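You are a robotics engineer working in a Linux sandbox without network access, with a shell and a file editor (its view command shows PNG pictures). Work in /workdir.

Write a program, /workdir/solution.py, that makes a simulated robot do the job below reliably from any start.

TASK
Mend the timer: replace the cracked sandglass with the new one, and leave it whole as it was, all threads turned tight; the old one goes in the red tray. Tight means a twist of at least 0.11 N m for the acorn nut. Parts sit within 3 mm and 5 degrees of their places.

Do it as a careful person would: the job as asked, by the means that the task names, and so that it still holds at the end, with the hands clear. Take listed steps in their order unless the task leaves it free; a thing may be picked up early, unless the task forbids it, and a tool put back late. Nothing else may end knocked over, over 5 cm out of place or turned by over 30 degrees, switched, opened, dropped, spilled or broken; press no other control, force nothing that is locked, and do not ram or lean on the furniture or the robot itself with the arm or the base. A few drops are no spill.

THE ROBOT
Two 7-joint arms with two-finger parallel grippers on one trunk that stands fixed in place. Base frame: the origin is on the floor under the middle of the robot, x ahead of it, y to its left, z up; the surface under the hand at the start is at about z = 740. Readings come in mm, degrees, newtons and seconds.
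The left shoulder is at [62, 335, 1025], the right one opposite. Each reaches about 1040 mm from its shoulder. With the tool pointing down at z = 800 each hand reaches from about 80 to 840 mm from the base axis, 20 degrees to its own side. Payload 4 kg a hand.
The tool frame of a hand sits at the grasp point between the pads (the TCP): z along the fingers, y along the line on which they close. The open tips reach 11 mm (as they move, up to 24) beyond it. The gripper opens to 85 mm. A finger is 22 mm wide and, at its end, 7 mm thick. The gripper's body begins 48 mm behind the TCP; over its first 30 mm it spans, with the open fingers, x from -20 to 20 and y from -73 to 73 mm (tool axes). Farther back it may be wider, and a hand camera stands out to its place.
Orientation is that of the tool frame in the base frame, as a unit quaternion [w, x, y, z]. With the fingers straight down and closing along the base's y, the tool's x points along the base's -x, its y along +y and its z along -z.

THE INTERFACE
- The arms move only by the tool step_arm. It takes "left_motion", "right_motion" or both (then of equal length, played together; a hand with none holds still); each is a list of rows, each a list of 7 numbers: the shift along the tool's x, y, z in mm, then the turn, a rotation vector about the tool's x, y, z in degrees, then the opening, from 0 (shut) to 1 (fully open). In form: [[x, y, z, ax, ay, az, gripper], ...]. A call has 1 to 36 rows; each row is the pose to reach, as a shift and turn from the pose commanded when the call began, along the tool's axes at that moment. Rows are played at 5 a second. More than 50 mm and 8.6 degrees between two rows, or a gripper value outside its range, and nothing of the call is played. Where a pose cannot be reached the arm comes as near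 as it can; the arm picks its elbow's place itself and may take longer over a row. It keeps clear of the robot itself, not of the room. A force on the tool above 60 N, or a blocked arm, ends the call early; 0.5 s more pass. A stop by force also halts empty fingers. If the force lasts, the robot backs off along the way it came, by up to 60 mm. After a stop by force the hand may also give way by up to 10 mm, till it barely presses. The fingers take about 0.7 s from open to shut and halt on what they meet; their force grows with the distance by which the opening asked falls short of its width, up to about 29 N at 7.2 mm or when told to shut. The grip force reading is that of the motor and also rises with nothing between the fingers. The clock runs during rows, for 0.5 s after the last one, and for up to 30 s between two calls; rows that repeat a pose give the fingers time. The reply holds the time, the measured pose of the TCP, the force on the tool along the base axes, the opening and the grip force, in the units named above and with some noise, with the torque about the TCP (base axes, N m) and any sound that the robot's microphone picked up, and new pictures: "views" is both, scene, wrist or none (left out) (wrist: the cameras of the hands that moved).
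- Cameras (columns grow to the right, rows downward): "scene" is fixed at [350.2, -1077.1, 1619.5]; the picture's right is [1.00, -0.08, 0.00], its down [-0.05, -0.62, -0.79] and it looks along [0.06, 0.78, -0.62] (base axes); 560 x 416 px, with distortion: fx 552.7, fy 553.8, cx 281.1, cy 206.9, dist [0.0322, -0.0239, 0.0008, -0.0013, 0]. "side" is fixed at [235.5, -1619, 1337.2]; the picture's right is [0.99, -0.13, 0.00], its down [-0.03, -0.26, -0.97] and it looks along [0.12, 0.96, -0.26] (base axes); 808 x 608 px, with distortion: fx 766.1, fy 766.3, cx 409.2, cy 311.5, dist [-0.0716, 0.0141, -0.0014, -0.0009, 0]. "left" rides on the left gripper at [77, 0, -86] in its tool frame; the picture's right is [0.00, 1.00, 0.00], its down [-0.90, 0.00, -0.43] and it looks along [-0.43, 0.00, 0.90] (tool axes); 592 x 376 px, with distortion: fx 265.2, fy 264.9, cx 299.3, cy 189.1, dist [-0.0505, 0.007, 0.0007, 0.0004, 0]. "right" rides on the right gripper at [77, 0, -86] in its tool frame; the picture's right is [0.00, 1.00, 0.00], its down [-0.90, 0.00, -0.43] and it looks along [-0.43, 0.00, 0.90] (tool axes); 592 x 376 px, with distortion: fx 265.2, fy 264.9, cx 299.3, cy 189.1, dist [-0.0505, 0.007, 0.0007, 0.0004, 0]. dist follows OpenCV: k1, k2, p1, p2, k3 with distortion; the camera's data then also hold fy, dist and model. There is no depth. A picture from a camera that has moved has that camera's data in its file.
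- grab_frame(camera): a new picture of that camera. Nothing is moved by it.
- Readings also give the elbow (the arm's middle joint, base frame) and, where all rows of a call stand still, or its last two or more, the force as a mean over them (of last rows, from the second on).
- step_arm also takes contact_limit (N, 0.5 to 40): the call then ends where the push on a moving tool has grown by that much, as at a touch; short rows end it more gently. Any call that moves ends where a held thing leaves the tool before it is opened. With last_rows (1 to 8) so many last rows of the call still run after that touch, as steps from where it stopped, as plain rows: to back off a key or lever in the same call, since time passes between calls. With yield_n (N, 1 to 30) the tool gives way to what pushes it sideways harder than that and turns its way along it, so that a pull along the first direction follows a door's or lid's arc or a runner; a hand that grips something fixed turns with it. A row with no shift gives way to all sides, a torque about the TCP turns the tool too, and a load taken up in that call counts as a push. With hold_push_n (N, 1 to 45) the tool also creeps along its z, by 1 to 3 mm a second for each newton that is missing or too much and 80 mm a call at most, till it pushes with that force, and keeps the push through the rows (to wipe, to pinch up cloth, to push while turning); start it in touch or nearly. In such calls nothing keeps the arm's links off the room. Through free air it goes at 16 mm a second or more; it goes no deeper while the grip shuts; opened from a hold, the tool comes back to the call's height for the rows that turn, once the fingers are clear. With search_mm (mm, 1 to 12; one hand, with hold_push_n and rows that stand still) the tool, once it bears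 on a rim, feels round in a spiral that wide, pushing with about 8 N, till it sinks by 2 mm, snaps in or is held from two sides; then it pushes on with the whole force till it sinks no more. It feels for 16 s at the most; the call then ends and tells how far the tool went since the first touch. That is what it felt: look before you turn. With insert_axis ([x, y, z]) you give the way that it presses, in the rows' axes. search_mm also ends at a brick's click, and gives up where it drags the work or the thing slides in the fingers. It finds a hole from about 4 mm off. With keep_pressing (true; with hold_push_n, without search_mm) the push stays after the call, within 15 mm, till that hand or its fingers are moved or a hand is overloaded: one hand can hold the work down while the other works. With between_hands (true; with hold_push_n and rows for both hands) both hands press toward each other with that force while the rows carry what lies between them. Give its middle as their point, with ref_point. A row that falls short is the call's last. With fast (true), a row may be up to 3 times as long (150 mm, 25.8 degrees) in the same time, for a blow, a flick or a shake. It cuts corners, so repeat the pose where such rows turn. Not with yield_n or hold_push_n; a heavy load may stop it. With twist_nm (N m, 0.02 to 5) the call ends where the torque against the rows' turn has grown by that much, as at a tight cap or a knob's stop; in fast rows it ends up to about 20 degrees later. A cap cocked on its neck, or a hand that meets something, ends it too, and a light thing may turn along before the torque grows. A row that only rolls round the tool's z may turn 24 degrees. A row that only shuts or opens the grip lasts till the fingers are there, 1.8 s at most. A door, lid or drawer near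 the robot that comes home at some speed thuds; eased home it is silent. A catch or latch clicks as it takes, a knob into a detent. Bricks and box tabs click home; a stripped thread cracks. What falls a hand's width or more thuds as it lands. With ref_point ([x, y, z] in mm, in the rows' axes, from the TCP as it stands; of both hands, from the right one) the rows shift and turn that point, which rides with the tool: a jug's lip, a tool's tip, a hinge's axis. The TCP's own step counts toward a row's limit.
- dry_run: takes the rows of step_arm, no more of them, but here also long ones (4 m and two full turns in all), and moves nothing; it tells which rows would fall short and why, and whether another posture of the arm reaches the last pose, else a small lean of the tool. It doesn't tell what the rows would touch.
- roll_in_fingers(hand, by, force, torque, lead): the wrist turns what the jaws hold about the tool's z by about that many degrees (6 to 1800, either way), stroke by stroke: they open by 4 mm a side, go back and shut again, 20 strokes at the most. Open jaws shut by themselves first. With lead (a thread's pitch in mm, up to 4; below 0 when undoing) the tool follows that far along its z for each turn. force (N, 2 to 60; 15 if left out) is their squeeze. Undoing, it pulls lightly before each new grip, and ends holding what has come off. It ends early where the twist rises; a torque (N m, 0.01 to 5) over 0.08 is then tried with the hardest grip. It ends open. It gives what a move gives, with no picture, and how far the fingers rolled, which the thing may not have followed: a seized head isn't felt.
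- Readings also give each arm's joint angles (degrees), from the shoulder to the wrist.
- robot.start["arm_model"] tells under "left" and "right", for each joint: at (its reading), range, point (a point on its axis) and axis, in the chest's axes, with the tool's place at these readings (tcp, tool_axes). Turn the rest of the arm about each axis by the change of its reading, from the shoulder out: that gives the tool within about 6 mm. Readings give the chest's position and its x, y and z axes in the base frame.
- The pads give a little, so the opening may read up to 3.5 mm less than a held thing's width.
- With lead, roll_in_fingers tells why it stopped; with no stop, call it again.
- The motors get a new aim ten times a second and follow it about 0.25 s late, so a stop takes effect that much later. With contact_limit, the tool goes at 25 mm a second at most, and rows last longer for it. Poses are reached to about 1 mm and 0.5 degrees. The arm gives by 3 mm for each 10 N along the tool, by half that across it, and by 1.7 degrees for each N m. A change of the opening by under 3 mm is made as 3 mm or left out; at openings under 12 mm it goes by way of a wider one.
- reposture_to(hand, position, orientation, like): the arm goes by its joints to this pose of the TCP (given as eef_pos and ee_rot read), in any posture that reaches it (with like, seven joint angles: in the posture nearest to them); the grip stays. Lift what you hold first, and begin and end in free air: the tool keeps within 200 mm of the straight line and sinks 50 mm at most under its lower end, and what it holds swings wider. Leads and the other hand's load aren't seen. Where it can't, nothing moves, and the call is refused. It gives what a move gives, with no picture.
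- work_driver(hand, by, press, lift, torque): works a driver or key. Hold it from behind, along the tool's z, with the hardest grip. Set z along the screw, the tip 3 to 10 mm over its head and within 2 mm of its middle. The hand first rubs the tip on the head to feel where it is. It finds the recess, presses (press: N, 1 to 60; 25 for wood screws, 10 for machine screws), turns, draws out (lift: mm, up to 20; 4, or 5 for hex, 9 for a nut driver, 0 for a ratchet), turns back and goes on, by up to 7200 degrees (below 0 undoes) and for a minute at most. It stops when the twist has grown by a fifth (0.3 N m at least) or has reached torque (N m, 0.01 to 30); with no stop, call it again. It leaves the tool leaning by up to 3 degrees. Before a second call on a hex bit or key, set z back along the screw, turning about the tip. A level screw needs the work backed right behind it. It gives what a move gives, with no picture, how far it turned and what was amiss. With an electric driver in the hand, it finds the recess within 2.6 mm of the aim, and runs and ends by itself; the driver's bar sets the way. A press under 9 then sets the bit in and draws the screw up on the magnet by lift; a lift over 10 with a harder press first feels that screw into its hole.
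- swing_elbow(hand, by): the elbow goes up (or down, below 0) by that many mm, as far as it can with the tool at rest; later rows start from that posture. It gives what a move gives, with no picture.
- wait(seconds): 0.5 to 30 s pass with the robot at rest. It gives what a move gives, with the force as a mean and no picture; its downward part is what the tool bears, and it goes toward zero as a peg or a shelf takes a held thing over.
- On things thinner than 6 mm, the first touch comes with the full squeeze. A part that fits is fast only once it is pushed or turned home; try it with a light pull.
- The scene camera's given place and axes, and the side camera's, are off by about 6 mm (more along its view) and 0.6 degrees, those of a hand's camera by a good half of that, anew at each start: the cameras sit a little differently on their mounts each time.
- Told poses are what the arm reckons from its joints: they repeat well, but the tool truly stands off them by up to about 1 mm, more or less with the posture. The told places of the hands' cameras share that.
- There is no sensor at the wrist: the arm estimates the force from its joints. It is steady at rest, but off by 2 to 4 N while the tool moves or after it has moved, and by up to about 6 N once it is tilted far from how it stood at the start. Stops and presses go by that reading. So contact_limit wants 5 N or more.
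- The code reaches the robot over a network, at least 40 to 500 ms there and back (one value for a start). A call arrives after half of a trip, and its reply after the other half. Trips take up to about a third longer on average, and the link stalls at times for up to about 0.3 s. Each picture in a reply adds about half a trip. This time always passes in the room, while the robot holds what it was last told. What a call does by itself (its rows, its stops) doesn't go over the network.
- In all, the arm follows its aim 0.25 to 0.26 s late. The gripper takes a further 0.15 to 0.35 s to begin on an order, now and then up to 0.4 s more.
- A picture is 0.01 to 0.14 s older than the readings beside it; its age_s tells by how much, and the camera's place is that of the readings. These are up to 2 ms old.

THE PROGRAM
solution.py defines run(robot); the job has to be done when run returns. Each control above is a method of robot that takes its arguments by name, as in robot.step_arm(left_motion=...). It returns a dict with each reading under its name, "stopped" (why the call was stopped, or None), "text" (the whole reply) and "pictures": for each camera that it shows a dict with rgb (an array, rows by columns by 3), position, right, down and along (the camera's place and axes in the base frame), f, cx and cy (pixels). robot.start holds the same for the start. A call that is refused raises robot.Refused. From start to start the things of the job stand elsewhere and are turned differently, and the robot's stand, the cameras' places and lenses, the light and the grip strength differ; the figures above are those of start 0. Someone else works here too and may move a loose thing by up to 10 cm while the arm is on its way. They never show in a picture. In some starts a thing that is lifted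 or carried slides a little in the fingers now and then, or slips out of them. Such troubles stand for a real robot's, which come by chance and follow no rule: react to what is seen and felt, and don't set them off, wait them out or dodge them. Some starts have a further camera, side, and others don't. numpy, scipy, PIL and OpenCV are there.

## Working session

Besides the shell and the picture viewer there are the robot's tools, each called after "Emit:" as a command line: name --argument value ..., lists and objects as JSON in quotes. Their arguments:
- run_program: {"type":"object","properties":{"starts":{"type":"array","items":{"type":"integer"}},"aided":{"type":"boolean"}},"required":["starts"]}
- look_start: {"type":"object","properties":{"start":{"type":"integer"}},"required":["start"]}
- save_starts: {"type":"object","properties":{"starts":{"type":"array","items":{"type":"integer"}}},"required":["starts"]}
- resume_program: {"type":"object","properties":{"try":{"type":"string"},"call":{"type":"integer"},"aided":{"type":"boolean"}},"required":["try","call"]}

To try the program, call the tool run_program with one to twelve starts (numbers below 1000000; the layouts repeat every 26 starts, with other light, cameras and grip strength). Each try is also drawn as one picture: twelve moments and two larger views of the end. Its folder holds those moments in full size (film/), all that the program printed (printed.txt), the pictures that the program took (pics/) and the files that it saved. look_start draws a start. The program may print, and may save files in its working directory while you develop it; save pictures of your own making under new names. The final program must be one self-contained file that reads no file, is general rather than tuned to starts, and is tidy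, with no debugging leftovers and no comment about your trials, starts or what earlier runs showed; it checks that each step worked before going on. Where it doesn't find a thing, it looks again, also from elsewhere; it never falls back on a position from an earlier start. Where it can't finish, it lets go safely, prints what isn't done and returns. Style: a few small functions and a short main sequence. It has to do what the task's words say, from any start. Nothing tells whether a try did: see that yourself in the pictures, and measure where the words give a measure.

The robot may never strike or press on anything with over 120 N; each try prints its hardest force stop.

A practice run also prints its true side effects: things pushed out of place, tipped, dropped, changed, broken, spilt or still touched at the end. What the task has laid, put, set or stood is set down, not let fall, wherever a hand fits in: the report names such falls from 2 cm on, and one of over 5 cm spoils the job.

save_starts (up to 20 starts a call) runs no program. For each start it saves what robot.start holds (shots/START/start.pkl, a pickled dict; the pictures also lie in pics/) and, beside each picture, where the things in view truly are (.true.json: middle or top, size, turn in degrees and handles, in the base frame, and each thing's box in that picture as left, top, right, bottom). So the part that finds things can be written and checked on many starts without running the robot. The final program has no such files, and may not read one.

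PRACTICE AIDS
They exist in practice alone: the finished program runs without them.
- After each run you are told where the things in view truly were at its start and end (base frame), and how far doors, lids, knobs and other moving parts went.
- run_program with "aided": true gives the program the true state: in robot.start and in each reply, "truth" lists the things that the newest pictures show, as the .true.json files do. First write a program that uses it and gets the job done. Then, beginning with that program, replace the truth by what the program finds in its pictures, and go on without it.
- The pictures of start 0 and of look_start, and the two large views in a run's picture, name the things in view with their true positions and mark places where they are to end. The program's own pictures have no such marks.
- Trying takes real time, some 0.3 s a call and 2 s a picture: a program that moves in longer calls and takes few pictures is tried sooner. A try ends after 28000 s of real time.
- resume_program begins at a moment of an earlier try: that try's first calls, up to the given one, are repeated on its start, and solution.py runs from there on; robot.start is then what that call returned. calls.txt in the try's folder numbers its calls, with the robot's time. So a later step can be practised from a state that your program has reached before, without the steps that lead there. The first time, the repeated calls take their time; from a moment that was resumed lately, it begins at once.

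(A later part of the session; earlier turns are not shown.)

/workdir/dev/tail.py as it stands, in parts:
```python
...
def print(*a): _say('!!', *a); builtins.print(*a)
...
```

```bash
cd /workdir; ls; ls dev; wc -l dev/main.py; cat dev/build.sh; cat dev/tail.py
```

```text
__pycache__
dev
pics
runs
shots
solution.py
start0
aid.py
base.py
build.sh
crop.py
e1.py
e2.py
e3.py
e4.py
e5.py
geo.py
main.py
main_v1.py
main_v2.py
main_v3.py
mont.py
nuts.py
shape.py
t_a.py
t_b.py
t_c.py
t_cal.py
t_find.py
t_glass.py
t_nut.py
t_nut2.py
t_nut3.py
t_off.py
t_park.py
t_tim.py
t_tray.py
t_tray2.py
t_tray3.py
t_tray4.py
tail.py
vis.py
vt.py
947 dev/main.py
#!/bin/bash
cd /workdir; cat dev/main.py dev/tail.py dev/plans.py > solution.py; echo "_UNTIL = '$1'" >> solution.py; python3 -c "import ast;ast.parse(open('solution.py').read())"


# ---- practice wrapper
import pickle, time, traceback, builtins
np.set_printoptions(precision=1, suppress=True, linewidth=250)
_log, _T0, _S = open('log.txt', 'w'), time.time(), dict(n=0, clock=0, truth=[], step='', inject=[], skip=())
def _say(*a): builtins.print(f'{_S["clock"]:.0f}', *a, file=_log, flush=True)
def print(*a): _say('!!', *a); builtins.print(*a)
_NAMES = {'timer': ('sand timer frame', 83), 'acorn nut': ('acorn nut', .5), 'top plate': ('timer top plate', 16.5), 'old sandglass': ('cracked sandglass', 39), 'new sandglass': ('new sandglass', 39), 'tray': ('red tray', 15)}
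def _err(thing):
    name, dz = _NAMES[thing.name]; c = place(thing.pose, [0, 0, dz]); ts = [t for t in _S['truth'] if t['name'] == name and 'centre' in t]
    if not ts: return ''
    t = min(ts, key=lambda t: np.linalg.norm(c - t['centre']))
    return f"err {c - t['centre']} tilt {t['tilt']}" + (f" dyaw {wrap(thing.pose[5] - t['yaw'], -60, 120):.1f}" if thing.period == 120 else '')
class _Robot:
    def __init__(s, r): s._r, s.start, s.Refused = r, r.start, r.Refused
    def __getattr__(s, k):
        def call(**kw):
            r = getattr(s._r, k)(**kw); _S['clock'] = r.get('clock', _S['clock']); _S['truth'] = r.get('truth', _S['truth']); _S['reply'] = r; _S['j3'] = r['left_joint angles'][2] if 'left_joint angles' in r else _S.get('j3')
            if 'sound' in r['text'].lower() or 'heard' in r['text'].lower(): _say('   SOUND', [l for l in r['text'].split(chr(10)) if 'sound' in l.lower() or 'heard' in l.lower()])
            if k != 'grab_frame' and r.get('stopped'): _say('   stop', r['left_eef_pos'], r['left_force'], r['stopped'][:110], r.get('fingers rolled', ''))
            return r
        return call
_fit = fit
def fit(views, parts, pose, slack, *a, **k):
    r = _fit(views, parts, pose, slack, *a, **k)
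    if not _S.get('finding'): _S['match'] = r[1]
    if a[1:] == (True,): _say('mount', (View.mount * [1, 1, 1, 10, 10, 10]), f'{r[1]:.2f}')
    if list(slack) == [0, 0, 3, 0, 0, 0]: _say(f'   zfit {r[0][2] - pose[2]:.2f} m {r[1]:.2f}')
    return r
_look = Hand.look
def _l(s, *a):
    v = _look(s, *a); _S['n'] += 1
    pickle.dump(dict(pic=v.picture, p=s.pos, R=s.turn.as_matrix(), opening=s.width, truth=_S['truth'], mount=View.mount, load=s.load and (s.load.name, s.load.pose), homes=[t.home for t in (_S['b'].plate, _S['b'].old, _S['b'].new, *_S['b'].nuts)]), open(f'{_S["n"]:03d}_{_S["step"]}.pkl', 'wb'))
    if s.load: _say(f' #{_S["n"]} held', s.load.name, s.load_offset, s.load.pose[2:5], f'm {_S["match"]:.2f}', _err(s.load))
    return v
Hand.look = _l
_spot = Bench.spot
def _s(b, thing, firm=False):
    v = _spot(b, thing, firm)
    if thing.home is None: _say(f' #{_S["n"]} spot', thing.name, thing.pose[[0, 1, 2, 5]], f'm {_S["match"]:.2f}', _err(thing), 'hand', b.hand.pos, f'{b.hand.yaw - bearing(b.hand.pos):.0f} {b.hand.lean:.0f}', 'j3', _S.get('j3'))
    return v
Bench.spot = _s
_find = find
def find(views, thing, floor=0, least=GOOD):
    t0 = time.process_time(); _S['finding'] = True; ok = _find(views, thing, floor, least); _S['finding'] = False
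    m = _fit(views, thing.shape(), thing.pose, np.zeros(6), (3,))[1] if ok else 0
    _say(' find', thing.name, len(views), floor, f'>{least:.2f} {time.process_time() - t0:.1f}s', ok, *([thing.pose, f'm {m:.2f}', _err(thing)] if ok else [])); return ok
_room = Bench.room
def _ro(b, thing, yaw, lean):
    r = _room(b, thing, yaw, lean)
    if lean != SLANT or thing.lies(): _say('  room', thing.name, f'{yaw - bearing(thing.pose):.0f} {lean} -> {r:.0f}')
    return r
Bench.room = _ro
_take = Bench.take
def _ta(b, thing, yaw, lean): _say(' take', thing.name, f'wrist {yaw(thing) - bearing(thing.pose):.0f} lean {lean} lies {thing.lies()}'); return _take(b, thing, yaw, lean)
Bench.take = _ta
_play = Hand.play
def _p(s, rows, **limits):
    for inj in _S['inject']:
        if s.load and inj['step'] == _S['step'] and inj['what'] in s.load.name and s.asked < 5:
            path = s.pos + s.turn.apply(np.array(rows, float)[:, :3]); d = distance(path, _S['b'].timer.pose); up = np.diff(np.r_[s.pos[2], path[:, 2]])
            hit = [k for k in range(len(rows)) if eval(inj['when'], dict(z=path[k, 2], d=d[k], up=up[k], k=k, lean=s.lean))]
            if hit:
                _S['inject'].remove(inj); k = hit[0]; _say('INJECT', inj, path[k]); w = min(s.width + 9, 85) / 85
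                part = [[*map(float, r), 0 if j < k else w] for j, r in enumerate(rows[:k + 3])]
                s.read(s.robot.step_arm(left_motion=part + [part[-1]] * 4)); s.read(s.robot.wait(seconds=1.5))
                s.lost, s.load = s.load, None; s.asked = s.width
                _say('   landed', [(t['name'], t['centre'], t['tilt']) for t in _S['truth'] if 'centre' in t and _NAMES[s.lost.name][0] == t['name']])
                raise Trouble('injected slip')
    return _play(s, rows, **limits)
Hand.play = _p
_go = Hand.go
def _g(s, xy=None, z=None, yaw=None, lean=None, **k):
    r = _go(s, xy, z, yaw, lean, **k)
    if not r and ((xy is not None and distance(s.pos, np.array(xy)) > 4) or (z is not None and abs(z - s.pos[2]) > 6) or (yaw is not None and abs(yaw - s.yaw) > 3)):
        _say('   SHORT', None if xy is None else np.array(xy[:2]), z, yaw, lean, 'at', s.pos, f'{s.yaw:.0f} {s.lean:.0f}', _S['reply']['left_joint angles'])
    return r
Hand.go = _g
_attempt = attempt
class _Stop(Exception): pass
def attempt(bench, step, *a):
    if step.__name__ == _UNTIL: raise _Stop
    if step.__name__ in _S['skip'] or (a and bench.nuts.index(a[0]) in _S['skip']): return True
    _S['b'], _S['step'] = bench, step.__name__; _say('==', step.__name__, round(time.time() - _T0)); return _attempt(bench, step, *a)
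_run = run
def run(robot):
    import os, re; key = int(re.search(r'start(\d+)', os.getcwd())[1])
    if key in _PLANS: _S.update(_PLANS[key]); _say(_PLANS[key])
    try: _run(_Robot(robot))
    except _Stop: pass
    except Exception: _say(traceback.format_exc()); builtins.print('CRASH', traceback.format_exc()[-300:])
```

```bash
cd /workdir; sed -n 1,420p dev/main.py
```

```text
"""Mend the sand timer with the left hand, guided by its wrist camera.

Lengths are in mm and angles in degrees. A pose is [x, y, z, roll, pitch, yaw] in the base frame.
"""
from contextlib import suppress

import cv2
import numpy as np
from scipy.spatial.transform import Rotation

TABLE = 740.0
SHOULDER = np.array([60.0, 330.0])
REACH = 635.0    # farthest from the shoulder that the timer can stand to be worked on
CLEAR = 965.0    # height at which the hand passes over the timer
SLANT = 30.0     # lean of the hand on a thing that lies or is hard to get at
STROKE = 288.0   # one turn of the wrist on a nut
THREAD = 6.0     # how far a nut rises till it is free; the pitch is 1 mm
TORQUE = 0.16    # N m, to which the nuts are tightened
LOOKOUTS = [(400, -110, 0), (470, 110, 90), (490, 380, 90)]
GOOD, SURE = 0.3, 0.75  # matches of a shape that count as seen, and as beyond doubt
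CELL = 4
GRID = np.dstack(np.meshgrid(np.arange(200, 740, CELL), np.arange(-420, 700, CELL))).astype(float)
FELT = np.array([0.76, 1.0, 0.79])
COLOURS = {'wood': (22, 16, 0.12), 'brass': (46, 18, 0.35), 'cork': (36, 12, 0.3),  # hue, spread, saturation
           'red': (0, 12, 0.4), 'blue': (222, 25, 0.15), 'felt': (135, 45, 0.1)}


class Trouble(Exception):
    """A step did not work."""


# Geometry

def unit(angle):
    return np.stack([np.cos(np.radians(angle)), np.sin(np.radians(angle))], -1)


def heading(vector):
    return np.degrees(np.arctan2(vector[1], vector[0]))


def bearing(point):
    """Direction from the shoulder. The wrist turns from about 25 to 335 degrees beyond it."""
    return heading(point[:2] - SHOULDER)


def wrap(angle, low=-180, period=360):
    return (angle - low) % period + low


def distance(a, b):
    return np.linalg.norm(a[..., :2] - b[:2], axis=-1)


def within_reach(point, spare=0):
    return SHOULDER + min(distance(point, SHOULDER), REACH + spare) * unit(bearing(point))


def turn_of(pose):
    return Rotation.from_euler('xyz', pose[3:], degrees=True)


def place(pose, points):
    return turn_of(pose).apply(points) + pose[:3]


def pointing_down(yaw_and_lean):
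    return Rotation.from_euler('ZY', np.multiply(yaw_and_lean, [1, -1]) + [0, 180], degrees=True)


# The things. A shape is a list of convex parts, each a material (None for clear glass) and its corner points.

def lathe(stuff, rings, at=(0, 0, 0), sides=60):
    circle = unit(np.arange(sides) * 360 / sides)
    return stuff, np.vstack([np.c_[r * circle, np.full(sides, z)] for r, z in rings]) + at


def on_post(k, z):
    return np.r_[50 * unit(90 + 120 * k), z]


class Thing:
    """A loose thing: how it looks, how it is gripped, and where it was last seen."""
    rest = TABLE               # height of its origin when it is on the table
    grasp = width = 0          # where on its axis it is gripped, and how wide it is there
    side_grasp = None          # the point at which it is gripped when it lies, if it can lie
    period = 0                 # the turn after which it looks the same, unless it is round
    cue = 0                    # where on its axis its colour shows
    play = (2, 2, 3, 2, 2, 2)  # how far it may shift in the fingers
    distinct = 0.55            # the match that tells it from other things in a single picture
    seat = home = None         # its point in the whole timer, and its present one while it is on the timer
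    pose = None

    def shape(self):
        return self.parts

    def corners(self):
        return place(self.pose, np.vstack([points for _, points in self.shape()]))

    def axis(self):
        return turn_of(self.pose).apply([0, 0, 1])

    def lies(self):
        return self.axis()[2] < 0.7

    def settle(self, floor=0):
        """Note that it has come to rest."""
        roll, yaw = (90, heading(self.axis()) + 90) if self.lies() else (0, self.pose[5])
        self.pose = np.r_[self.pose[:2], self.rest + floor, roll, 0, yaw]

    def grasp_point(self, yaw=0, lean=0):
        """On a low thing, a leaning hand stands back so that its fingertips meet it."""
        point = place(self.pose, self.side_grasp if self.lies() else [0, 0, self.grasp])
        return point + (self.width < 30) * lean / SLANT * np.r_[-(12 if self.lies() else 5) * unit(yaw), 2.5]

    def cue_height(self):
        return self.rest + 5

    def slack(self, pose):
        """How far each number of its pose may be off when it is at rest."""
        return np.array([4, 4, 0, 0, 0, 5 if pose[3] or self.period else 0])

    def guesses(self, spot, floor):
        """The poses that it may have if its colour shows at a spot."""
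        yaw, half = 0 if self.pose is None else self.pose[5], self.period / 2
        for turn in np.arange(-half, half + 1, 10):
            yield np.r_[spot, self.rest + floor, 0, 0, yaw + turn]
        for turn in range(0, 360, 15) if self.side_grasp else ():
            yield np.r_[spot - self.cue * unit(turn - 90), self.rest + floor, 90, 0, turn]


class Nut(Thing):
    name, colour, radius, distinct = 'acorn nut', 'brass', 10.5, SURE
    rest, grasp, width, side_grasp = TABLE + 10.5, 15, 20.6, (0, 15, 0)
    play = (0, 0, 3, 0, 0, 0)  # it is too small to show more than its sliding down
    parts = [lathe('brass', [(10.5, -10.5), (10.5, 2.5)]),
             lathe('brass', [(9.25 * c, 2.5 + 9 * s) for c, s in unit(np.arange(0, 90, 12))])]

    def __init__(self, post):
        self.seat = self.home = on_post(post, 168.5)

    def rise(self):
        return self.home[2] - self.seat[2]


class Plate(Thing):
    name, colour, radius = 'top plate', 'wood', 64
    rest, grasp, width, period = TABLE + 4, 38, 27.5, 120
    seat = home = np.array([0, 0, 148.0])
    parts = [lathe('wood', [(62.5, 0), (64, 1.5), (64, 8.5), (62.5, 10)], sides=120),
             lathe(None, [(14, 10), (14, 33), (10, 37)]),
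             *(lathe('hole', [(3.4, 10.1)], on_post(k, 0)) for k in range(3))]


class Glass(Thing):
    radius, rest, grasp, width, side_grasp = 24, TABLE + 25.5, 92, 51, (0, 3, 78)
    play = (2, 2, 3, 2, 2, 0)
    seat = np.array([0, 0, 44.0])

    def __init__(self, name, sand=None, home=None):
        bulb = [(20, -19), (24.5, -12), (25.75, -4), (25.6, 4), (22.4, 12), (18.2, 20), (13, 28), (3, 39)]
        self.name, self.home = name, home
        self.colour, self.cue = (sand, 0) if sand else ('cork', -22)
        self.parts = [lathe('cork', [(20, -26), (20, -19.3)]), lathe(sand, [(r - 0.75, z) for r, z in bulb]),
                      lathe(None, [(r, 78 - z) for r, z in bulb]), lathe('cork', [(20, 97.3), (20, 104)])]

    def slack(self, pose):
        """It may stand on its board."""
        return super().slack(pose) + [0, 0, 0.3 if pose[3] else 4, 0, 0, 0]


class Tray(Thing):
    name, colour, radius, period = 'tray', 'red', 90, 180
    parts = [('red', np.array([(x, y, z) for x in range(-90, 91, 10) for y in range(-60, 61, 10) for z in (0, 30)
                               if abs(x) == 90 or abs(y) == 60], float))]


class Timer(Thing):
    """The frame, with the parts that are on it."""
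    name, colour, radius = 'timer', 'wood', 64
    grasp, width, period = 186, 27.5, 120
    parts = [lathe('wood', [(65.9, 0), (65.9, 8), (63, 18)], sides=120)]

    def __init__(self, plate, nuts, glasses):
        self.plate, self.nuts, self.glasses = plate, nuts, glasses

    def shape(self):
        if self.plate.home is None:
            pieces = [(4.3, 24, 70), (4.3, 70, 110), (4.3, 110, 144), (7, 144, 149), (3, 149, 165)]
            mounted = [(None, points + glass.home) for glass in self.glasses if glass.home is not None
                       for _, points in glass.parts]
        else:
            pieces = [(3, 158, 165)]
            mounted = [(stuff, points + part.home) for part in (self.plate, *self.nuts) if part.home is not None
                       for stuff, points in part.parts if stuff != 'hole']
        posts = [lathe('brass', [(r, low), (r, high)], on_post(k, 0)) for r, low, high in pieces for k in range(3)]
        return self.parts + posts + mounted

    def cue_height(self):
        return TABLE + (14 if self.plate.home is None else 156)

    def slack(self, pose):
        return np.array([4, 4, 0.4 if self.plate.home is None else 1, 0, 0, 5])

    def pose_at(self, point):
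        return np.r_[place(self.pose, point), self.pose[3:]]


# Seeing

class View:
    """A picture of the wrist camera, with the pixels that the gripper hides."""
    mount = doubt = np.zeros(6)  # how the camera truly sits, against what the robot tells, and how unsure that is
    gain = np.ones(3)

    def __init__(self, picture, tcp, turn, opening):
        self.picture = picture
        self.rgb = (picture['rgb'] * View.gain).astype(np.float32)
        self.hidden = np.zeros(self.rgb.shape[:2], np.uint8)
        tip, y = 24 - 13 * (opening / 85) ** 2.5, opening / 2
        for link in ([(11, y, y + 8, tip), (11, y, y + 8, tip - 38)],
                     [(7, y, y + 13, tip - 17), (14, y, y + 16, tip - 42)],
                     [(14, y - 2, y + 16, tip - 42), (18, y / 2, 55, tip - 75)]):
            corners = np.array([(s * x, w, z) for x, *ys, z in link for w in ys for s in (1, -1)])
            for side in (1, -1):
                self.hide(tcp + turn.apply(corners * [1, side, 1]))

    def hide(self, points):
        cv2.fillConvexPoly(self.hidden, cv2.convexHull(self.project(points).astype(np.int32)), 1)

    def project(self, points, mount=None):
        pic, mount = self.picture, View.mount if mount is None else mount
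        told = (points - pic['position']) @ np.array([pic['right'], pic['down'], pic['along']]).T
        true = (told - mount[:3]) @ Rotation.from_rotvec(mount[3:], degrees=True).as_matrix()
        x, y = np.clip(np.moveaxis(true[..., :2] / np.maximum(true[..., 2:], 1), -1, 0), -2, 2)
        k1, k2, p1, p2, k3 = pic['dist']
        r2 = np.minimum(x * x + y * y, 2.5)
        scale = 1 + k1 * r2 + k2 * r2 ** 2 + k3 * r2 ** 3
        return np.stack([pic['f'] * (x * scale + 2 * p1 * x * y + p2 * (r2 + 2 * x * x)) + pic['cx'],
                         pic['fy'] * (y * scale + 2 * p2 * x * y + p1 * (r2 + 2 * y * y)) + pic['cy']], -1)


def white_balance(rgb):
    pixels = rgb.reshape(-1, 3) + 1.0
    green = (2 * pixels[:, 1] - pixels[:, 0] - pixels[:, 2]) / (pixels.sum(1) + 60)
    felt = np.median(pixels[green > np.quantile(green, 0.8)], axis=0)
    return FELT * felt[1] / felt


def sample(image, uv, outside=0, how=cv2.INTER_LINEAR):
    return cv2.remap(image, uv.astype(np.float32), None, how, borderValue=outside)


def outline(view, parts, pose, mount):
    """Points on the visible outline of a shape, with their pixels, outward normals and materials."""
    parts = sorted(parts, key=lambda part: place(pose, part[1])[:, 2].max() + 9 * (part[0] == 'hole'))
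    label, rows = np.zeros_like(view.hidden), []
    for number, (_, points) in enumerate(parts, 1):
        uv = view.project(place(pose, points), mount).astype(np.float32)
        hull = cv2.convexHull(uv, returnPoints=False)[:, 0]
        cv2.fillConvexPoly(label, (uv[hull] * 16).astype(np.int32), number, shift=4)
        loop = np.c_[points, uv][np.r_[hull, hull[0]]]
        way = np.r_[0, np.cumsum(np.hypot(*np.diff(loop[:, 3:], axis=0).T))]
        stops = np.linspace(0, way[-1], int(np.clip(way[-1] / 2, 12, 150)), endpoint=False)
        loop = np.stack([np.interp(stops, way, column) for column in loop.T], 1)
        along = np.roll(loop[:, 3:], -1, 0) - np.roll(loop[:, 3:], 1, 0)
        rows.append(np.c_[loop, unit(heading(along.T) - 90), np.full(len(loop), number)])
    label[view.hidden > 0] = 255
    points, uv, normal, number = np.split(np.vstack(rows), [3, 5, 7], axis=1)
    across = sample(label, uv[:, None] + normal[:, None] * [[-2], [0], [2], [3.5]], 255, cv2.INTER_NEAREST)
    stuffs = np.array([''] + [stuff or '' for stuff, _ in parts] + [''] * 255)
    stuff = stuffs[number[:, 0].astype(int)]
    keep = (across.max(1) <= number[:, 0]) & (stuffs[across[:, 2]] != stuff) & (stuff != '')
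    return points[keep], uv[keep], normal[keep], stuff[keep]


def nearest_edges(view, uv, normal, stuff, span):
    """The pixel and strength of the best colour edge across each outline point. Only a hole has felt inside."""
    steps = np.arange(-span - 1, span + 1.1, 0.5)
    line = uv[:, None] + steps[:, None] * normal[:, None]
    rgb = sum(sample(view.rgb, line + k * normal[:, None, ::-1] * [1, -1]) for k in (-1, 0, 1)) / 3
    colour = rgb @ [[-1, 0, 0.12], [1, 1, 0.12], [0, -1, 0.12]] / (rgb.mean((1, 2), keepdims=True) + 20)
    green = colour[..., :2].min(2)
    backward = (green[:, :-4] > np.maximum(green[:, 4:], 0.05)) & (stuff != 'hole')[:, None]
    change, steps = np.linalg.norm(colour[:, 4:] - colour[:, :-4], axis=2) * ~backward, steps[2:-2]
    best = np.clip((change * np.exp(-0.5 * (steps / span) ** 2)).argmax(1), 2, len(steps) - 3)
    before, peak, after = (change[np.arange(len(uv)), best + k] for k in (-2, 0, 2))
    sharp = (peak > before) & (peak > after)
    offset = steps[best] + np.where(sharp, 0.5 * (after - before) / (2 * peak - before - after + 1e-9), 0)
    return uv + offset[:, None] * normal, np.minimum(sharp * peak / 0.15, 1)


def fit(views, parts, pose, slack, spans=(10, 6, 3, 3), calibrate=False, strict=True):
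    """Move a shape's outline onto the edges in the views. Gives the pose and how well it matches, 0 to 1.

    A strict match is that of the material which matches worst.
    """
    first, scale, x = np.r_[pose, View.mount], np.r_[slack, View.doubt], np.zeros(12)
    for span in spans:
        lines = [(view, *outline(view, parts, *np.split(first + scale * x, 2))) for view in views]
        lines = [(view, points, normal, stuff, *nearest_edges(view, uv, normal, stuff, span))
                 for view, points, uv, normal, stuff in lines if len(uv)]
        if sum(len(line[1]) for line in lines) < 15:
            return pose, 0.0
        stuff, strength = (np.concatenate([line[k] for line in lines]) for k in (3, 5))

        def misses(x):
            trial, mount = np.split(first + scale * x, 2)
            return np.concatenate([((view.project(place(trial, points), mount) - edge) * normal).sum(1)
                                   for view, points, normal, _, edge, _ in lines])

        miss = misses(x)
        slope = np.stack([100 * (misses(x + e / 100) - miss) if e @ scale else 0 * miss for e in np.eye(12)], 1)
        for _ in range(4):
            weighted = slope.T * strength / (1 + (5 * miss / span) ** 2)
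            x = x - np.linalg.solve(weighted @ slope + 2 * np.eye(12), weighted @ miss + 2 * x)
            miss = misses(x)
    pose, mount = np.split(first + scale * x, 2)
    if calibrate:
        View.mount = mount
    hit = strength * (abs(miss) < 1.2)
    groups = [hit[stuff == s] for s, _ in parts if s] if strict else [hit]
    return pose, min(group.sum() / (len(group) + 2) for group in groups)


def colour_map(views, colour, z):
    """For each cell of the grid at that height, the share of the views that show it in that colour."""
    hue, spread, saturation = COLOURS[colour]
    votes, seen = 0, 0
    for view in views:
        hsv = cv2.cvtColor(view.rgb, cv2.COLOR_RGB2HSV)
        match = (abs(wrap(hsv[..., 0] - hue)) < spread) & (hsv[..., 1] > saturation)
        free = (view.hidden == 0).astype(np.float32)
        uv = view.project(np.dstack([GRID, np.full(GRID.shape[:2], z)]))
        votes, seen = votes + sample(free * match, uv), seen + sample(free, uv)
    return votes / np.maximum(seen, 1)


def depth_in(area):
    return CELL * cv2.distanceTransform(np.uint8(area), cv2.DIST_L2, 5)


def from_table_edge(felt):
    table, cells = np.zeros_like(felt), cv2.findNonZero(cv2.medianBlur(np.uint8(felt > 0.4), 5))
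    if cells is not None:
        cv2.fillConvexPoly(table, cv2.convexHull(cells), 1)
    return depth_in(table)


def patches(views, thing, floor):
    """Places on the table, within reach, that show the thing's colour and no felt under it; the best first."""
    share, felt = colour_map(views, thing.colour, thing.cue_height() + floor), colour_map(views, 'felt', TABLE + floor)
    size, usable = thing.radius / CELL, (from_table_edge(felt) > 8) & (distance(GRID, SHOULDER) < 860)
    score = cv2.GaussianBlur(share, (0, 0), 0.6 * size) - cv2.GaussianBlur(share, (0, 0), 1.2 * size)
    score *= (1 - cv2.GaussianBlur(felt, (0, 0), 0.5 * size)) * usable
    for _ in range(6):
        if score.max() > 0.03:
            spot = GRID.reshape(-1, 2)[score.argmax()]
            score[distance(GRID, spot) < thing.radius] = 0
            yield spot


def find(views, thing, floor=0, least=GOOD):
    """Try the thing's shape on the patches of its colour. Notes the best pose, and tells whether there is one."""
    found = False
    for spot in patches(views, thing, floor):
        fits = [fit(views, thing.shape(), guess, 2 * thing.slack(guess), (12, 8, 4))
                for guess in thing.guesses(spot, floor)]
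        pose = max(fits, key=lambda result: result[1])[0]
        pose, match = fit(views, thing.shape(), pose, thing.slack(pose))
        if match > least:
            thing.pose, least, found = pose, match, True
        if match > SURE:
            break
    return found


# Moving

class Hand:
    """The left hand and its load. Its yaw is the way its camera faces; a lean below 0 lifts the camera."""

    def __init__(self, robot):
        self.robot, self.asked, self.load, self.lost = robot, 85.0, None, None
        self.read(robot.start)

    def read(self, reply):
        self.pos, self.width = np.array(reply['left_eef_pos'], float), float(reply['left_opening'])
        self.turn = Rotation.from_quat(np.roll(reply['left_ee_rot'], -1))
        _, y, z = self.turn.as_matrix().T
        self.yaw = wrap(heading(y) - 90, bearing(self.pos) - reply['left_joint angles'][6])
        self.lean = heading([-z[2], z[:2] @ unit(self.yaw)])
        if self.load:
            angles = (self.turn * self.load_turn).as_euler('xyz', degrees=True)
            self.load.pose = np.r_[self.pos + self.turn.apply(self.load_offset), angles]
        return reply['stopped']

    def play(self, rows, **limits):
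        rows = [[*map(float, row), self.asked / 85] for row in rows]
        stopped = self.read(self.robot.step_arm(left_motion=rows, **limits))
        if self.load and (self.width < self.load.width / 2 or 'left the tool' in (stopped or '')):
            self.lost, self.load = self.load, None
            raise Trouble(f'the {self.lost.name} slipped out of the fingers')
        if stopped and not limits:
            raise Trouble(stopped)
        return stopped

    def go(self, xy=None, z=None, yaw=None, lean=None, step=35, **limits):
        """Move in a straight line. Tells whether a touch ended the move."""
        askew = (pointing_down([self.yaw, self.lean]).inv() * self.turn).as_rotvec(degrees=True)
        start = np.r_[self.pos, self.yaw, self.lean, askew]
        end = np.r_[start[:2] if xy is None else xy[:2],
                    [old if new is None else new for old, new in zip(start[2:], (z, yaw, lean))], 0, 0, 0]
        length, turn, twist = map(np.linalg.norm, np.split(end - start, [3, 5]))
        way = [*np.linspace(start, end, int(max(length / step, (turn + twist) / 7.5)) + 2)[1:], end]
        for leg in np.array_split(way, int(np.ceil(len(way) / 36))):
            back = self.turn.inv()
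            turns = back * pointing_down(leg[:, 3:5]) * Rotation.from_rotvec(leg[:, 5:], degrees=True)
            if self.play(np.c_[back.apply(leg[:, :3] - self.pos), turns.as_rotvec(degrees=True)], **limits):
                return True
```

```bash
cd /workdir; sed -n 420,947p dev/main.py
```

```text
                return True
        return False

    def rise(self):
        """Go up till the hand and its load clear the timer."""
        level = max(CLEAR, self.pos[2] + 918 - self.load.corners()[:, 2].min()) if self.load else CLEAR
        if self.pos[2] < level - 3:
            self.go(z=level, step=20)
        return level

    def travel(self, xy, yaw, lean=None):
        level = self.rise()
        self.go(xy, level, yaw, lean, step=20 if self.load else 35)

    def straighten(self):
        """Go up, and bring the arm back to its plain posture by way of a place near the shoulder."""
        self.rise()
        self.go(SHOULDER + 315 * unit(-30), 1100, 150, 0)
        with suppress(self.robot.Refused):
            self.read(self.robot.reposture_to(
                hand='left', position=[*map(float, SHOULDER + 465 * unit(-30)), 1100], like=[30, 25, 0, 70, 0, 85, 0],
                orientation=np.roll(pointing_down([150, 0]).as_quat(), 1).tolist()))

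    def bring(self, goal, above=0, **how):
        """Bring the load, upright or level as it is, to a pose or some way above it."""
        axis = self.load.axis()
        tilt = [axis[2], axis[:2] @ unit(self.yaw)]
        lean = self.lean + (wrap(heading(tilt), -45, 90) if np.hypot(*tilt) > 0.5 else 0)
        yaw = self.yaw + (wrap(goal[5] - self.load.pose[5], -60, 120) if self.load.period and len(goal) > 3 else 0)
        tcp = goal[:3] + [0, 0, above] - pointing_down([yaw, lean]).apply(self.load_offset)
        return self.go(tcp, tcp[2], yaw, lean, **how)

    def jaws(self, opening):
        self.asked = min(opening, 85)
        self.play([[0] * 6])

    def roll(self, angle, lead=0):
        """Turn about the fingers' axis, clockwise from above, sinking by lead for each turn."""
        angles = np.linspace(0, angle, int(np.ceil(abs(angle) / 24)) + 1)
        self.play([[0, 0, lead * a / 360, 0, 0, a] for a in angles])

    def grip(self, width):
        self.jaws(0)
        if abs(self.width - width) > 3.5:
            raise Trouble('the fingers did not close on the part')

    def hold(self, thing):
        """Note how the thing sits in the fingers."""
        back = self.turn.inv()
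        self.load, thing.home = thing, None
        self.load_offset, self.load_turn = back.apply(thing.pose[:3] - self.pos), back * turn_of(thing.pose)

    def release(self):
        self.load = None
        self.jaws(self.width + 18)
        self.rise()

    def look(self, play=None):
        """Take a picture, check in it how the load sits, and mask the load."""
        view = View(self.robot.grab_frame(camera='left')['pictures']['left'], self.pos, self.turn, self.width)
        if self.load:
            play = self.load.play if play is None else play
            pose, match = fit([view], self.load.shape(), self.load.pose, play, strict=False)
            if match > GOOD:
                self.load.pose = pose
                self.hold(self.load)
            for _, points in self.load.shape():
                view.hide(place(self.load.pose, points))
        return view


def park_right_hand(robot):
    turn = Rotation.from_quat(np.roll(robot.start['right_ee_rot'], -1))
    shift = turn.inv().apply(np.array([330, -480, 1130]) - robot.start['right_eef_pos'])
    count = int(np.linalg.norm(shift) / 35) + 1
    robot.step_arm(right_motion=[[*map(float, shift * (k + 1) / count), 0, 0, 0, 1] for k in range(count)])


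# Handling things

def facing(offset, period=120):
    """A choice of the hand's yaw: at an offset to a thing's own, and near the middle of the wrist's range."""
    return lambda thing: wrap(thing.pose[5] + offset, bearing(thing.pose) + 180 - period / 2, period)


def wrist_at(angle):
    return lambda thing: bearing(thing.pose) + angle


def toward(other):
    """The camera faces another thing as far as the wrist allows, so that this is not in its way."""
    def yaw(thing):
        way = bearing(thing.pose)
        return way + np.clip(wrap(heading(other.pose - thing.pose) - way, 0), 60, 300)
    return yaw


class Bench:
    """The things on the table, and the ways to find, take and place them."""

    def __init__(self, robot):
        self.hand, self.views, self.surveys = Hand(robot), [], 0
        self.plate, self.tray, self.nuts = Plate(), Tray(), [Nut(post) for post in range(3)]
        self.old, self.new = Glass('old sandglass', home=Glass.seat), Glass('new sandglass', sand='blue')
        self.timer = Timer(self.plate, self.nuts, [self.old, self.new])
        self.origin = np.zeros(6)  # the pose in which the timer is to be left

    def others(self, thing):
        """What else is known to stand on the table."""
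        things = [self.timer, self.tray, self.plate, self.old, self.new, *self.nuts]
        return [t for t in things if t not in (thing, self.hand.load) and t.home is None and t.pose is not None]

    def survey(self):
        """Look the table over, each time from somewhat different places."""
        self.hand.rise()
        aside = 50 * unit(135 * self.surveys) * bool(self.surveys)
        self.views, self.surveys = [], self.surveys + 1
        for x, y, yaw in LOOKOUTS:
            self.hand.go(np.array([x, y]) + aside, 1130, yaw, 0)
            self.views.append(self.hand.look())

    def search(self, thing, views, least=GOOD):
        """Look for a thing in pictures, but not where they show other things."""
        for other in self.others(thing):
            for view in views if other is not self.tray else ():
                view.hide(other.corners())
        return find(views, thing, least=least)

    def seek(self, thing):
        self.survey()
        if not self.search(thing, self.views):
            raise Trouble(f'the {thing.name} is nowhere to be seen')

    def spot(self, thing, firm=False):
        """Find a thing: where it was, else anywhere in the picture, else from the lookouts."""
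        if thing.home is not None:
            view = self.spot(self.timer)
            thing.pose = self.timer.pose_at(thing.home)
            return view
        view, before = self.hand.look(), thing.pose
        pose, match = fit([view], thing.shape(), before, thing.slack(before) * (0.03 if firm else 1))
        if match > GOOD:
            thing.pose = pose
        if match < thing.distinct and not firm:
            if not self.search(thing, [view], max(match + 0.1, thing.distinct)) and match <= GOOD:
                self.seek(thing)
        if thing is self.timer and distance(thing.pose, before) > 30:  # someone wants it there
            self.origin = self.origin + thing.pose - before
        return view

    def gauge(self, part, view):
        """Measure how high a part sits on the timer. Tells whether it is there at all."""
        guess = self.timer.pose_at(part.home)
        pose, match = fit([view], part.shape(), guess, [0, 0, 3, 0, 0, 0])
        if match < GOOD or abs(pose[2] - guess[2]) > 9:
            return False
        part.home, part.pose = part.home + (pose - guess)[:3], pose
        return True

    def trace(self, thing):
        """See whether a thing that got lost has landed on the timer. If not, it is to be looked for on the table."""
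        hand, timer = self.hand, self.timer
        thing.settle()
        if thing is timer or distance(thing.pose, timer.pose) > 120:
            return
        hand.go(timer.pose, 1060, wrist_at(180)(timer), 0)
        view = hand.look()
        for height in 0, 6, 17:
            thing.home = thing.seat + [0, 0, height]
            if self.gauge(thing, view):
                return
        thing.home, before = None, thing.pose
        if thing in self.nuts:
            for nut in self.nuts:
                if nut.home is not None:
                    nut.pose = timer.pose_at(nut.home)
                    view.hide(nut.corners())
            if find([view], thing, floor=158, least=0.55) and distance(thing.pose, timer.pose) > timer.radius:
                thing.pose = before

    def visit(self, thing, yaw, lean=None, aside=0):
        """Go over or beside a thing, till it is seen where it was expected. yaw is a function of the thing."""
        for _ in range(4):
            if thing.home is not None:
                thing.pose = self.timer.pose_at(thing.home)
            expected, side = thing.grasp_point(), unit(yaw(thing) + 90)
            stand = expected[:2] + aside * side * (-1 if side @ unit(bearing(expected)) > 0 else 1)
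            stand = stand if lean else within_reach(stand, spare=50)
            self.hand.travel(stand, yaw(thing), lean)
            self.spot(thing)
            if distance(thing.grasp_point(), expected) < 12 and distance(self.hand.pos, stand) < 30:
                return
        raise Trouble(f'the hand does not get to the {thing.name}')

    def room(self, thing, yaw, lean):
        """How far the hand, taken as a few balls, keeps from other things and from the ends of the arm's range."""
        half, point, turn = thing.width / 2, thing.grasp_point(yaw, lean), pointing_down([yaw, lean])
        wrist = distance(point + turn.apply([0, 0, -290]), SHOULDER)
        gaps = [wrist - 150, REACH + 45 - wrist, (140 - abs(yaw - bearing(thing.pose) - 180)) / 4]
        for *ball, size in [(0, half + 10, 10, 13), (0, -half - 10, 10, 13), (0, half + 25, -50, 25),
                            (0, -half - 25, -50, 25), (77, 0, -86, 30), (0, 0, -110, 45), (0, 0, -190, 50)]:
            centre = point + turn.apply(ball)
            points = np.vstack([t.corners() for t in self.others(thing) + [thing] * (ball[2] < -50)])
            gaps.append(distance(points[points[:, 2] > centre[2] - size], centre).min(initial=999) - size)
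        return min(gaps)

    def take(self, thing, yaw, lean):
        """Come down on a thing that has just been seen, grip it and lift it a little."""
        hand, before, point = self.hand, thing.pose, thing.grasp_point(yaw(thing), lean)
        hand.asked = thing.width + 20
        hand.travel(point, yaw(thing), lean)
        if hand.pos[2] > point[2] + 70:
            if hand.go(z=point[2] + 50, contact_limit=10):
                raise Trouble(f'something is in the way to the {thing.name}')
            self.spot(thing)
        point = thing.grasp_point(hand.yaw, lean)
        if distance(point, hand.pos) > 15 or abs(wrap(thing.pose - before))[3:].max() > 20:
            raise Trouble(f'the {thing.name} has moved')
        hand.go(point, yaw=wrap(yaw(thing), hand.yaw - 30, 60))
        hand.go(point, point[2], step=5, contact_limit=10)
        hand.grip(thing.width)
        hand.hold(thing)
        hand.look([2, 2, 0, 0, 0, 0] if thing in self.nuts else None)
        hand.go(z=hand.pos[2] + 22, step=2.5)

    def set_up(self, thing):
        """Move a thing into the open. If it lies, stand it up, or else lay it so that this can be done next."""
        hand = self.hand
        turns = range(90, 450, 15 if not thing.lies() else 90 if thing in self.nuts else 180)
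        ways = [(turn, lean) for lean in (0, SLANT) for turn in turns]
        rooms = {way: min(self.room(thing, facing(way[0], 360)(thing), way[1]), 15) for way in ways}
        can_stand = thing.lies() and rooms[90, SLANT] > 0
        turn, lean = (90, SLANT) if can_stand else max(ways, key=rooms.get)
        self.take(thing, facing(turn, 360), lean)
        if not thing.lies():
            return self.park()
        xy = self.free_spot(thing, np.array([515, 450]), behind=(0, 100, 200))
        hand.rise()
        hand.go(lean=0)
        hand.travel(xy, 90 if can_stand else bearing(xy) + {90: 270, 270: 90}.get(turn, 180))
        hand.go(lean=lean - 90 * can_stand)
        return self.put_down(xy)

    def approach(self, thing, yaw, lean=0):
        """Go over a thing, having first stood it in the open if it lies or leaves the hand no room."""
        for _ in range(5):
            self.visit(thing, yaw, 0)
            if thing.home is not None or (not thing.lies() and self.room(thing, yaw(thing), lean) > 0):
                return
            self.set_up(thing)
        raise Trouble(f'the {thing.name} does not stand free')

    def fetch(self, thing, yaw, lean=0):
        self.approach(thing, yaw, lean)
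        self.take(thing, yaw, lean)

    def free_spot(self, thing, near, behind=(0,)):
        """A place on bare felt, far from the edge, with room for the thing and for the hand over or behind it."""
        size = distance(thing.corners(), thing.pose).max() if thing.lies() else thing.radius
        felt = colour_map(self.views, 'felt', TABLE)
        room = depth_in(cv2.medianBlur(np.uint8(felt > 0.3), 3)) - size - 25
        for other in self.others(thing):
            keep_off = 125 if other.grasp > 50 or thing.grasp > 50 or thing.lies() else thing.radius + 30
            for y in behind:
                room = np.minimum(room, distance(GRID + [0, y], other.pose) - other.radius - keep_off)
        room[(abs(distance(GRID, SHOULDER) - 480) > 120) | (GRID[..., 0] > 620)] = -1
        if room.max() <= 0:
            raise Trouble(f'there is no room for the {thing.name}')
        worth = np.minimum(room, 30) + 0.6 * np.minimum(from_table_edge(felt), 230) - 0.3 * distance(GRID, near)
        if self.new in self.others(thing):  # nothing is carried over the new glass if that can be helped
            way = near[:2] + np.linspace(0, 1, 20)[:, None, None, None] * (GRID - near[:2])
            worth -= 100 * (distance(way, self.new.pose).min(0) < 80)
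        return GRID.reshape(-1, 2)[np.where(room > 0, worth, -np.inf).argmax()]

    def put_down(self, where, floor=0):
        """Set the load down at a place or pose."""
        hand, thing = self.hand, self.hand.load
        goal = np.r_[where[:2], thing.rest + floor, where[3:]]
        hand.bring(goal, 40)
        hand.look()
        hand.bring(goal, 14, step=10)
        for _ in range(2):
            touched = hand.bring(goal, -9, step=1.5, contact_limit=8 if thing is self.timer else 6)
            if thing.pose[2] < goal[2] + 3 or not touched:
                break
        if thing.pose[2] > goal[2] + 12:
            raise Trouble(f'something is under the {thing.name}')
        thing.settle(floor)
        hand.release()

    def park(self):
        thing = self.hand.load
        xy = self.free_spot(thing, self.timer.pose)
        self.hand.travel(xy, bearing(xy) + 180)
        self.put_down(xy)

    def seat(self, yaw, depth, tolerance, twist=0):
        """Lower the load by depth into its seat, a nut with a twist onto its thread. The fingers stay shut."""
        hand, timer, thing = self.hand, self.timer, self.hand.load
        point, hides_timer = thing.seat + [0, 0, THREAD * bool(twist)], thing not in self.nuts
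        for nudge in (0, 0), (1, 0), (-1, 0), (0, 1), (0, -1):
            self.visit(timer, yaw, aside=120 * hides_timer)
            hand.travel(place(timer.pose, point), yaw(timer))
            for above in depth + 14, depth + 4, depth + 3:
                goal = timer.pose_at(point) + np.r_[1.2 * hand.turn.apply([*nudge, 0]), 0, 0, 0]
                hand.bring(goal, above, step=20)
                if above > depth + 3:
                    self.spot(timer, firm=hides_timer)
            hand.bring(goal, -3, step=1, contact_limit=6)
            hand.roll(twist, lead=2.5)
            hand.look()
            if thing.pose[2] < place(timer.pose, point)[2] + tolerance:
                hand.load, thing.home = None, point - [0, 0, twist / 360]
                return
            hand.roll(-1.1 * twist, lead=1)
            hand.go(z=hand.pos[2] + depth + 6, step=2)
        raise Trouble(f'the {thing.name} does not go into its place')


# The steps

def calibrate_camera(bench):
    """Find the timer, and learn how the camera sits: roughly from afar, then from four close views."""
    hand, timer, views = bench.hand, bench.timer, []
    View.mount, View.doubt = np.zeros(6), np.array([4, 4, 4, 0.5, 0.5, 0.5])
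    hand.straighten()
    bench.seek(timer)
    fit(bench.views, timer.shape(), timer.pose, timer.slack(timer.pose), calibrate=True)
    bench.visit(timer, wrist_at(45))
    middle, way = timer.pose[:2], bearing(timer.pose)
    timer.pose[2] = TABLE
    for wrist, inward, sideways in (45, 20, 0), (135, 20, 50), (225, 40, 0), (315, 20, -50):
        hand.travel(middle - inward * unit(way) + sideways * unit(way + 90), way + wrist)
        views.append(hand.look())
        timer.pose, _ = fit(views, timer.shape(), timer.pose, [5, 5, 0, 0, 0, 5], (16, 12, 8, 5, 3, 3), True)
    View.doubt = np.zeros(6)
    if min(fit([view], timer.shape(), timer.pose, np.zeros(6), (3,))[1] for view in views) < GOOD:
        raise Trouble('the views of the timer do not agree')
    bench.origin = timer.pose


def find_parts(bench):
    for thing in bench.tray, bench.new:
        if not bench.search(thing, bench.views):
            bench.seek(thing)


def stand_new_glass(bench):
    if bench.new.lies():
        bench.approach(bench.new, facing(90))


def carry_timer(bench, where):
    bench.fetch(bench.timer, facing(30, 60))
    bench.put_down(where)


def draw_timer_near(bench):
    if distance(bench.timer.pose, SHOULDER) > REACH + 8:
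        carry_timer(bench, within_reach(bench.timer.pose))


def return_timer(bench):
    """Put it back if it was drawn near, or has crept under the wrist's strokes."""
    bench.visit(bench.timer, wrist_at(180))
    if distance(bench.timer.pose, bench.origin) > 15 or abs(wrap(bench.timer.pose[5] - bench.origin[5])) > 14:
        carry_timer(bench, bench.origin)


def reach_nut(bench, nut, wrist):
    """Bring the open fingers round a nut on its stud, and measure how high it sits."""
    hand = bench.hand
    hand.asked = 40
    bench.visit(nut, wrist_at(wrist), 0)
    hand.go(nut.pose, nut.grasp_point()[2] + 22)
    if not bench.gauge(nut, bench.spot(nut)):
        hand.lost, nut.home = nut, None
        raise Trouble('the nut is not on its stud')
    if distance(nut.pose, hand.pos) > 8:
        raise Trouble('the hand does not get to the nut')
    hand.asked = 33
    hand.go(nut.pose, nut.grasp_point()[2], step=8)


def centre_on(bench, nut):
    """The light timer is dragged along unless the wrist turns about the nut's own axis."""
    bench.spot(nut)
    if distance(nut.pose, bench.hand.pos) > 6:
        raise Trouble('the nut is not between the fingers')
    for _ in range(2):
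        if np.linalg.norm(nut.grasp_point() - bench.hand.pos) > 0.5:
            bench.hand.go(nut.pose, nut.grasp_point()[2], lean=0)


def stroke(hand, nut, angle):
    hand.grip(nut.width)
    hand.roll(angle, lead=1)
    nut.home = nut.home - [0, 0, angle / 360]


def wind_back(hand, angle):
    hand.jaws(33)
    hand.roll(-angle)


def turn_off(bench, nut):
    """Turn a nut till it is free of its thread, and lift it off."""
    hand = bench.hand
    reach_nut(bench, nut, 180 - STROKE / 2)
    strokes = int(np.ceil((THREAD + 0.35 - max(nut.rise() - 0.5, 0)) * 360 / STROKE))
    for left in reversed(range(max(strokes, 1))):
        centre_on(bench, nut)
        stroke(hand, nut, -STROKE)
        if left:
            wind_back(hand, -STROKE)
    low = hand.pos[2]
    if hand.go(z=low + 8, step=2, contact_limit=6):
        hand.go(z=low)
        raise Trouble('the nut is still on its thread')
    nut.pose = np.r_[hand.pos - [0, 0, nut.grasp], 0, 0, 0]
    hand.hold(nut)


def unscrew(bench, nut):
    if nut.home is None:
        bench.fetch(nut, toward(bench.timer))
    else:
        turn_off(bench, nut)
    bench.park()


def remove_plate(bench):
    bench.fetch(bench.plate, facing(30))
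    bench.park()


def discard_old_glass(bench):
    """The hand leans outward, so that it also reaches a far tray."""
    bench.fetch(bench.old, facing(90), lean=-25)
    bench.visit(bench.tray, wrist_at(180), -25)
    bench.put_down(bench.tray.pose, floor=4)
    bench.spot(bench.tray)
    if distance(bench.old.pose, bench.tray.pose) > 35:
        raise Trouble('the old sandglass is not in the tray')


def insert_new_glass(bench):
    bench.fetch(bench.new, facing(90))
    bench.seat(facing(90), depth=6, tolerance=2.5)
    bench.hand.release()


def replace_plate(bench):
    bench.fetch(bench.plate, facing(30))
    bench.seat(facing(bench.hand.yaw - bench.plate.pose[5]), depth=18, tolerance=2)
    bench.hand.release()


def tighten(bench, nut):
    hand = bench.hand
    centre_on(bench, nut)
    stopped = hand.read(hand.robot.roll_in_fingers(hand='left', by=1080, force=30, torque=TORQUE, lead=1))
    hand.release()
    nut.home = nut.seat
    if 'torque asked' not in (stopped or ''):
        raise Trouble('the nut has not come tight')
    if not bench.gauge(nut, bench.spot(nut)) or nut.rise() > 2.5:
        raise Trouble('the nut is not down on the plate')
    nut.home = nut.seat


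def screw_on(bench, nut):
    hand = bench.hand
    if nut.home is None:
        bench.fetch(nut, toward(bench.timer))
        bench.seat(lambda timer: bearing(place(timer.pose, nut.seat)) + 305, depth=2, tolerance=0.7, twist=270)
        wind_back(hand, STROKE)
    else:
        reach_nut(bench, nut, 180 + STROKE / 2)
        nut.home = nut.home - [0, 0, 1]  # quick strokes must end short of the plate
    while nut.rise() > STROKE / 360 + 0.3:
        centre_on(bench, nut)
        stroke(hand, nut, STROKE)
        wind_back(hand, STROKE)
    tighten(bench, nut)


def let_go(bench):
    """Set down what the hand carries, get the hand clear, and see where a thing that got lost has landed."""
    hand = bench.hand
    if hand.load is bench.timer:
        bench.put_down(bench.timer.pose)
    if not hand.load:
        hand.release()
    hand.straighten()
    if hand.load:
        bench.survey()
        bench.park()
    if hand.lost:
        bench.trace(hand.lost)
        hand.lost = None


def attempt(bench, step, *arguments):
    """Do a step, letting go and starting over after a trouble. Tells whether it worked."""
    for troubles in range(8):
        try:
            if troubles:
                let_go(bench)
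            step(bench, *arguments)
            return True
        except (Trouble, bench.hand.robot.Refused) as trouble:
            print(f'{step.__name__}: {trouble}')
    return False


def run(robot):
    View.gain = white_balance(robot.start['pictures']['left']['rgb'])
    bench = Bench(robot)
    park_right_hand(robot)
    steps = [(calibrate_camera,), (find_parts,), (stand_new_glass,), (draw_timer_near,),
             *((unscrew, nut) for nut in bench.nuts), (remove_plate,), (discard_old_glass,), (insert_new_glass,),
             (replace_plate,), *((screw_on, nut) for nut in bench.nuts), (return_timer,)]
    while steps and attempt(bench, *steps[0]):
        steps.pop(0)
    attempt(bench, let_go)
    left = dict.fromkeys(step.__name__.replace('_', ' ') for step, *_ in steps)
    print('Not done: ' + ', '.join(left) if left else 'The timer is mended.')
```

```bash
cd /workdir; cat > dev/plans.py <<'EOF'

_LATE = ('remove_plate', 'discard_old_glass', 'insert_new_glass', 'replace_plate')
_PLANS = {
    0: dict(inject=[dict(step='unscrew', what='nut', when='z>940 and d<60')], skip=(1, 2) + _LATE),
    1: dict(inject=[dict(step='unscrew', what='nut', when='62<d<100')], skip=(1, 2) + _LATE),
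    2: dict(inject=[dict(step='screw_on', what='nut', when='d<70 and z>940')], skip=(1, 2) + _LATE),
    3: dict(inject=[dict(step='screw_on', what='nut', when='d<60 and z<936')], skip=(1, 2) + _LATE),
    7: dict(inject=[dict(step='remove_plate', what='plate', when='z>940')], skip=()),
    8: dict(inject=[dict(step='remove_plate', what='plate', when='d>120')], skip=()),
    10: dict(inject=[dict(step='unscrew', what='nut', when='d<45')], skip=(0, ) + _LATE),
}
EOF
bash dev/build.sh; cd /tmp && python3 -c "
import sys; sys.path.insert(0,'/workdir/dev'); import main; print('ok')"; cd /workdir; awk 'length>120' dev/main.py | wc -l; cp dev/main.py dev/main_v4.py; ls runs | tail -15
```

```text
ok
0
013_start58
013_start61
013_start63
014_start24
014_start30
014_start33
014_start44
014_start52
014_start57
014_start58
014_start61
014_start63
014_start65
014_start68
014_start73
```

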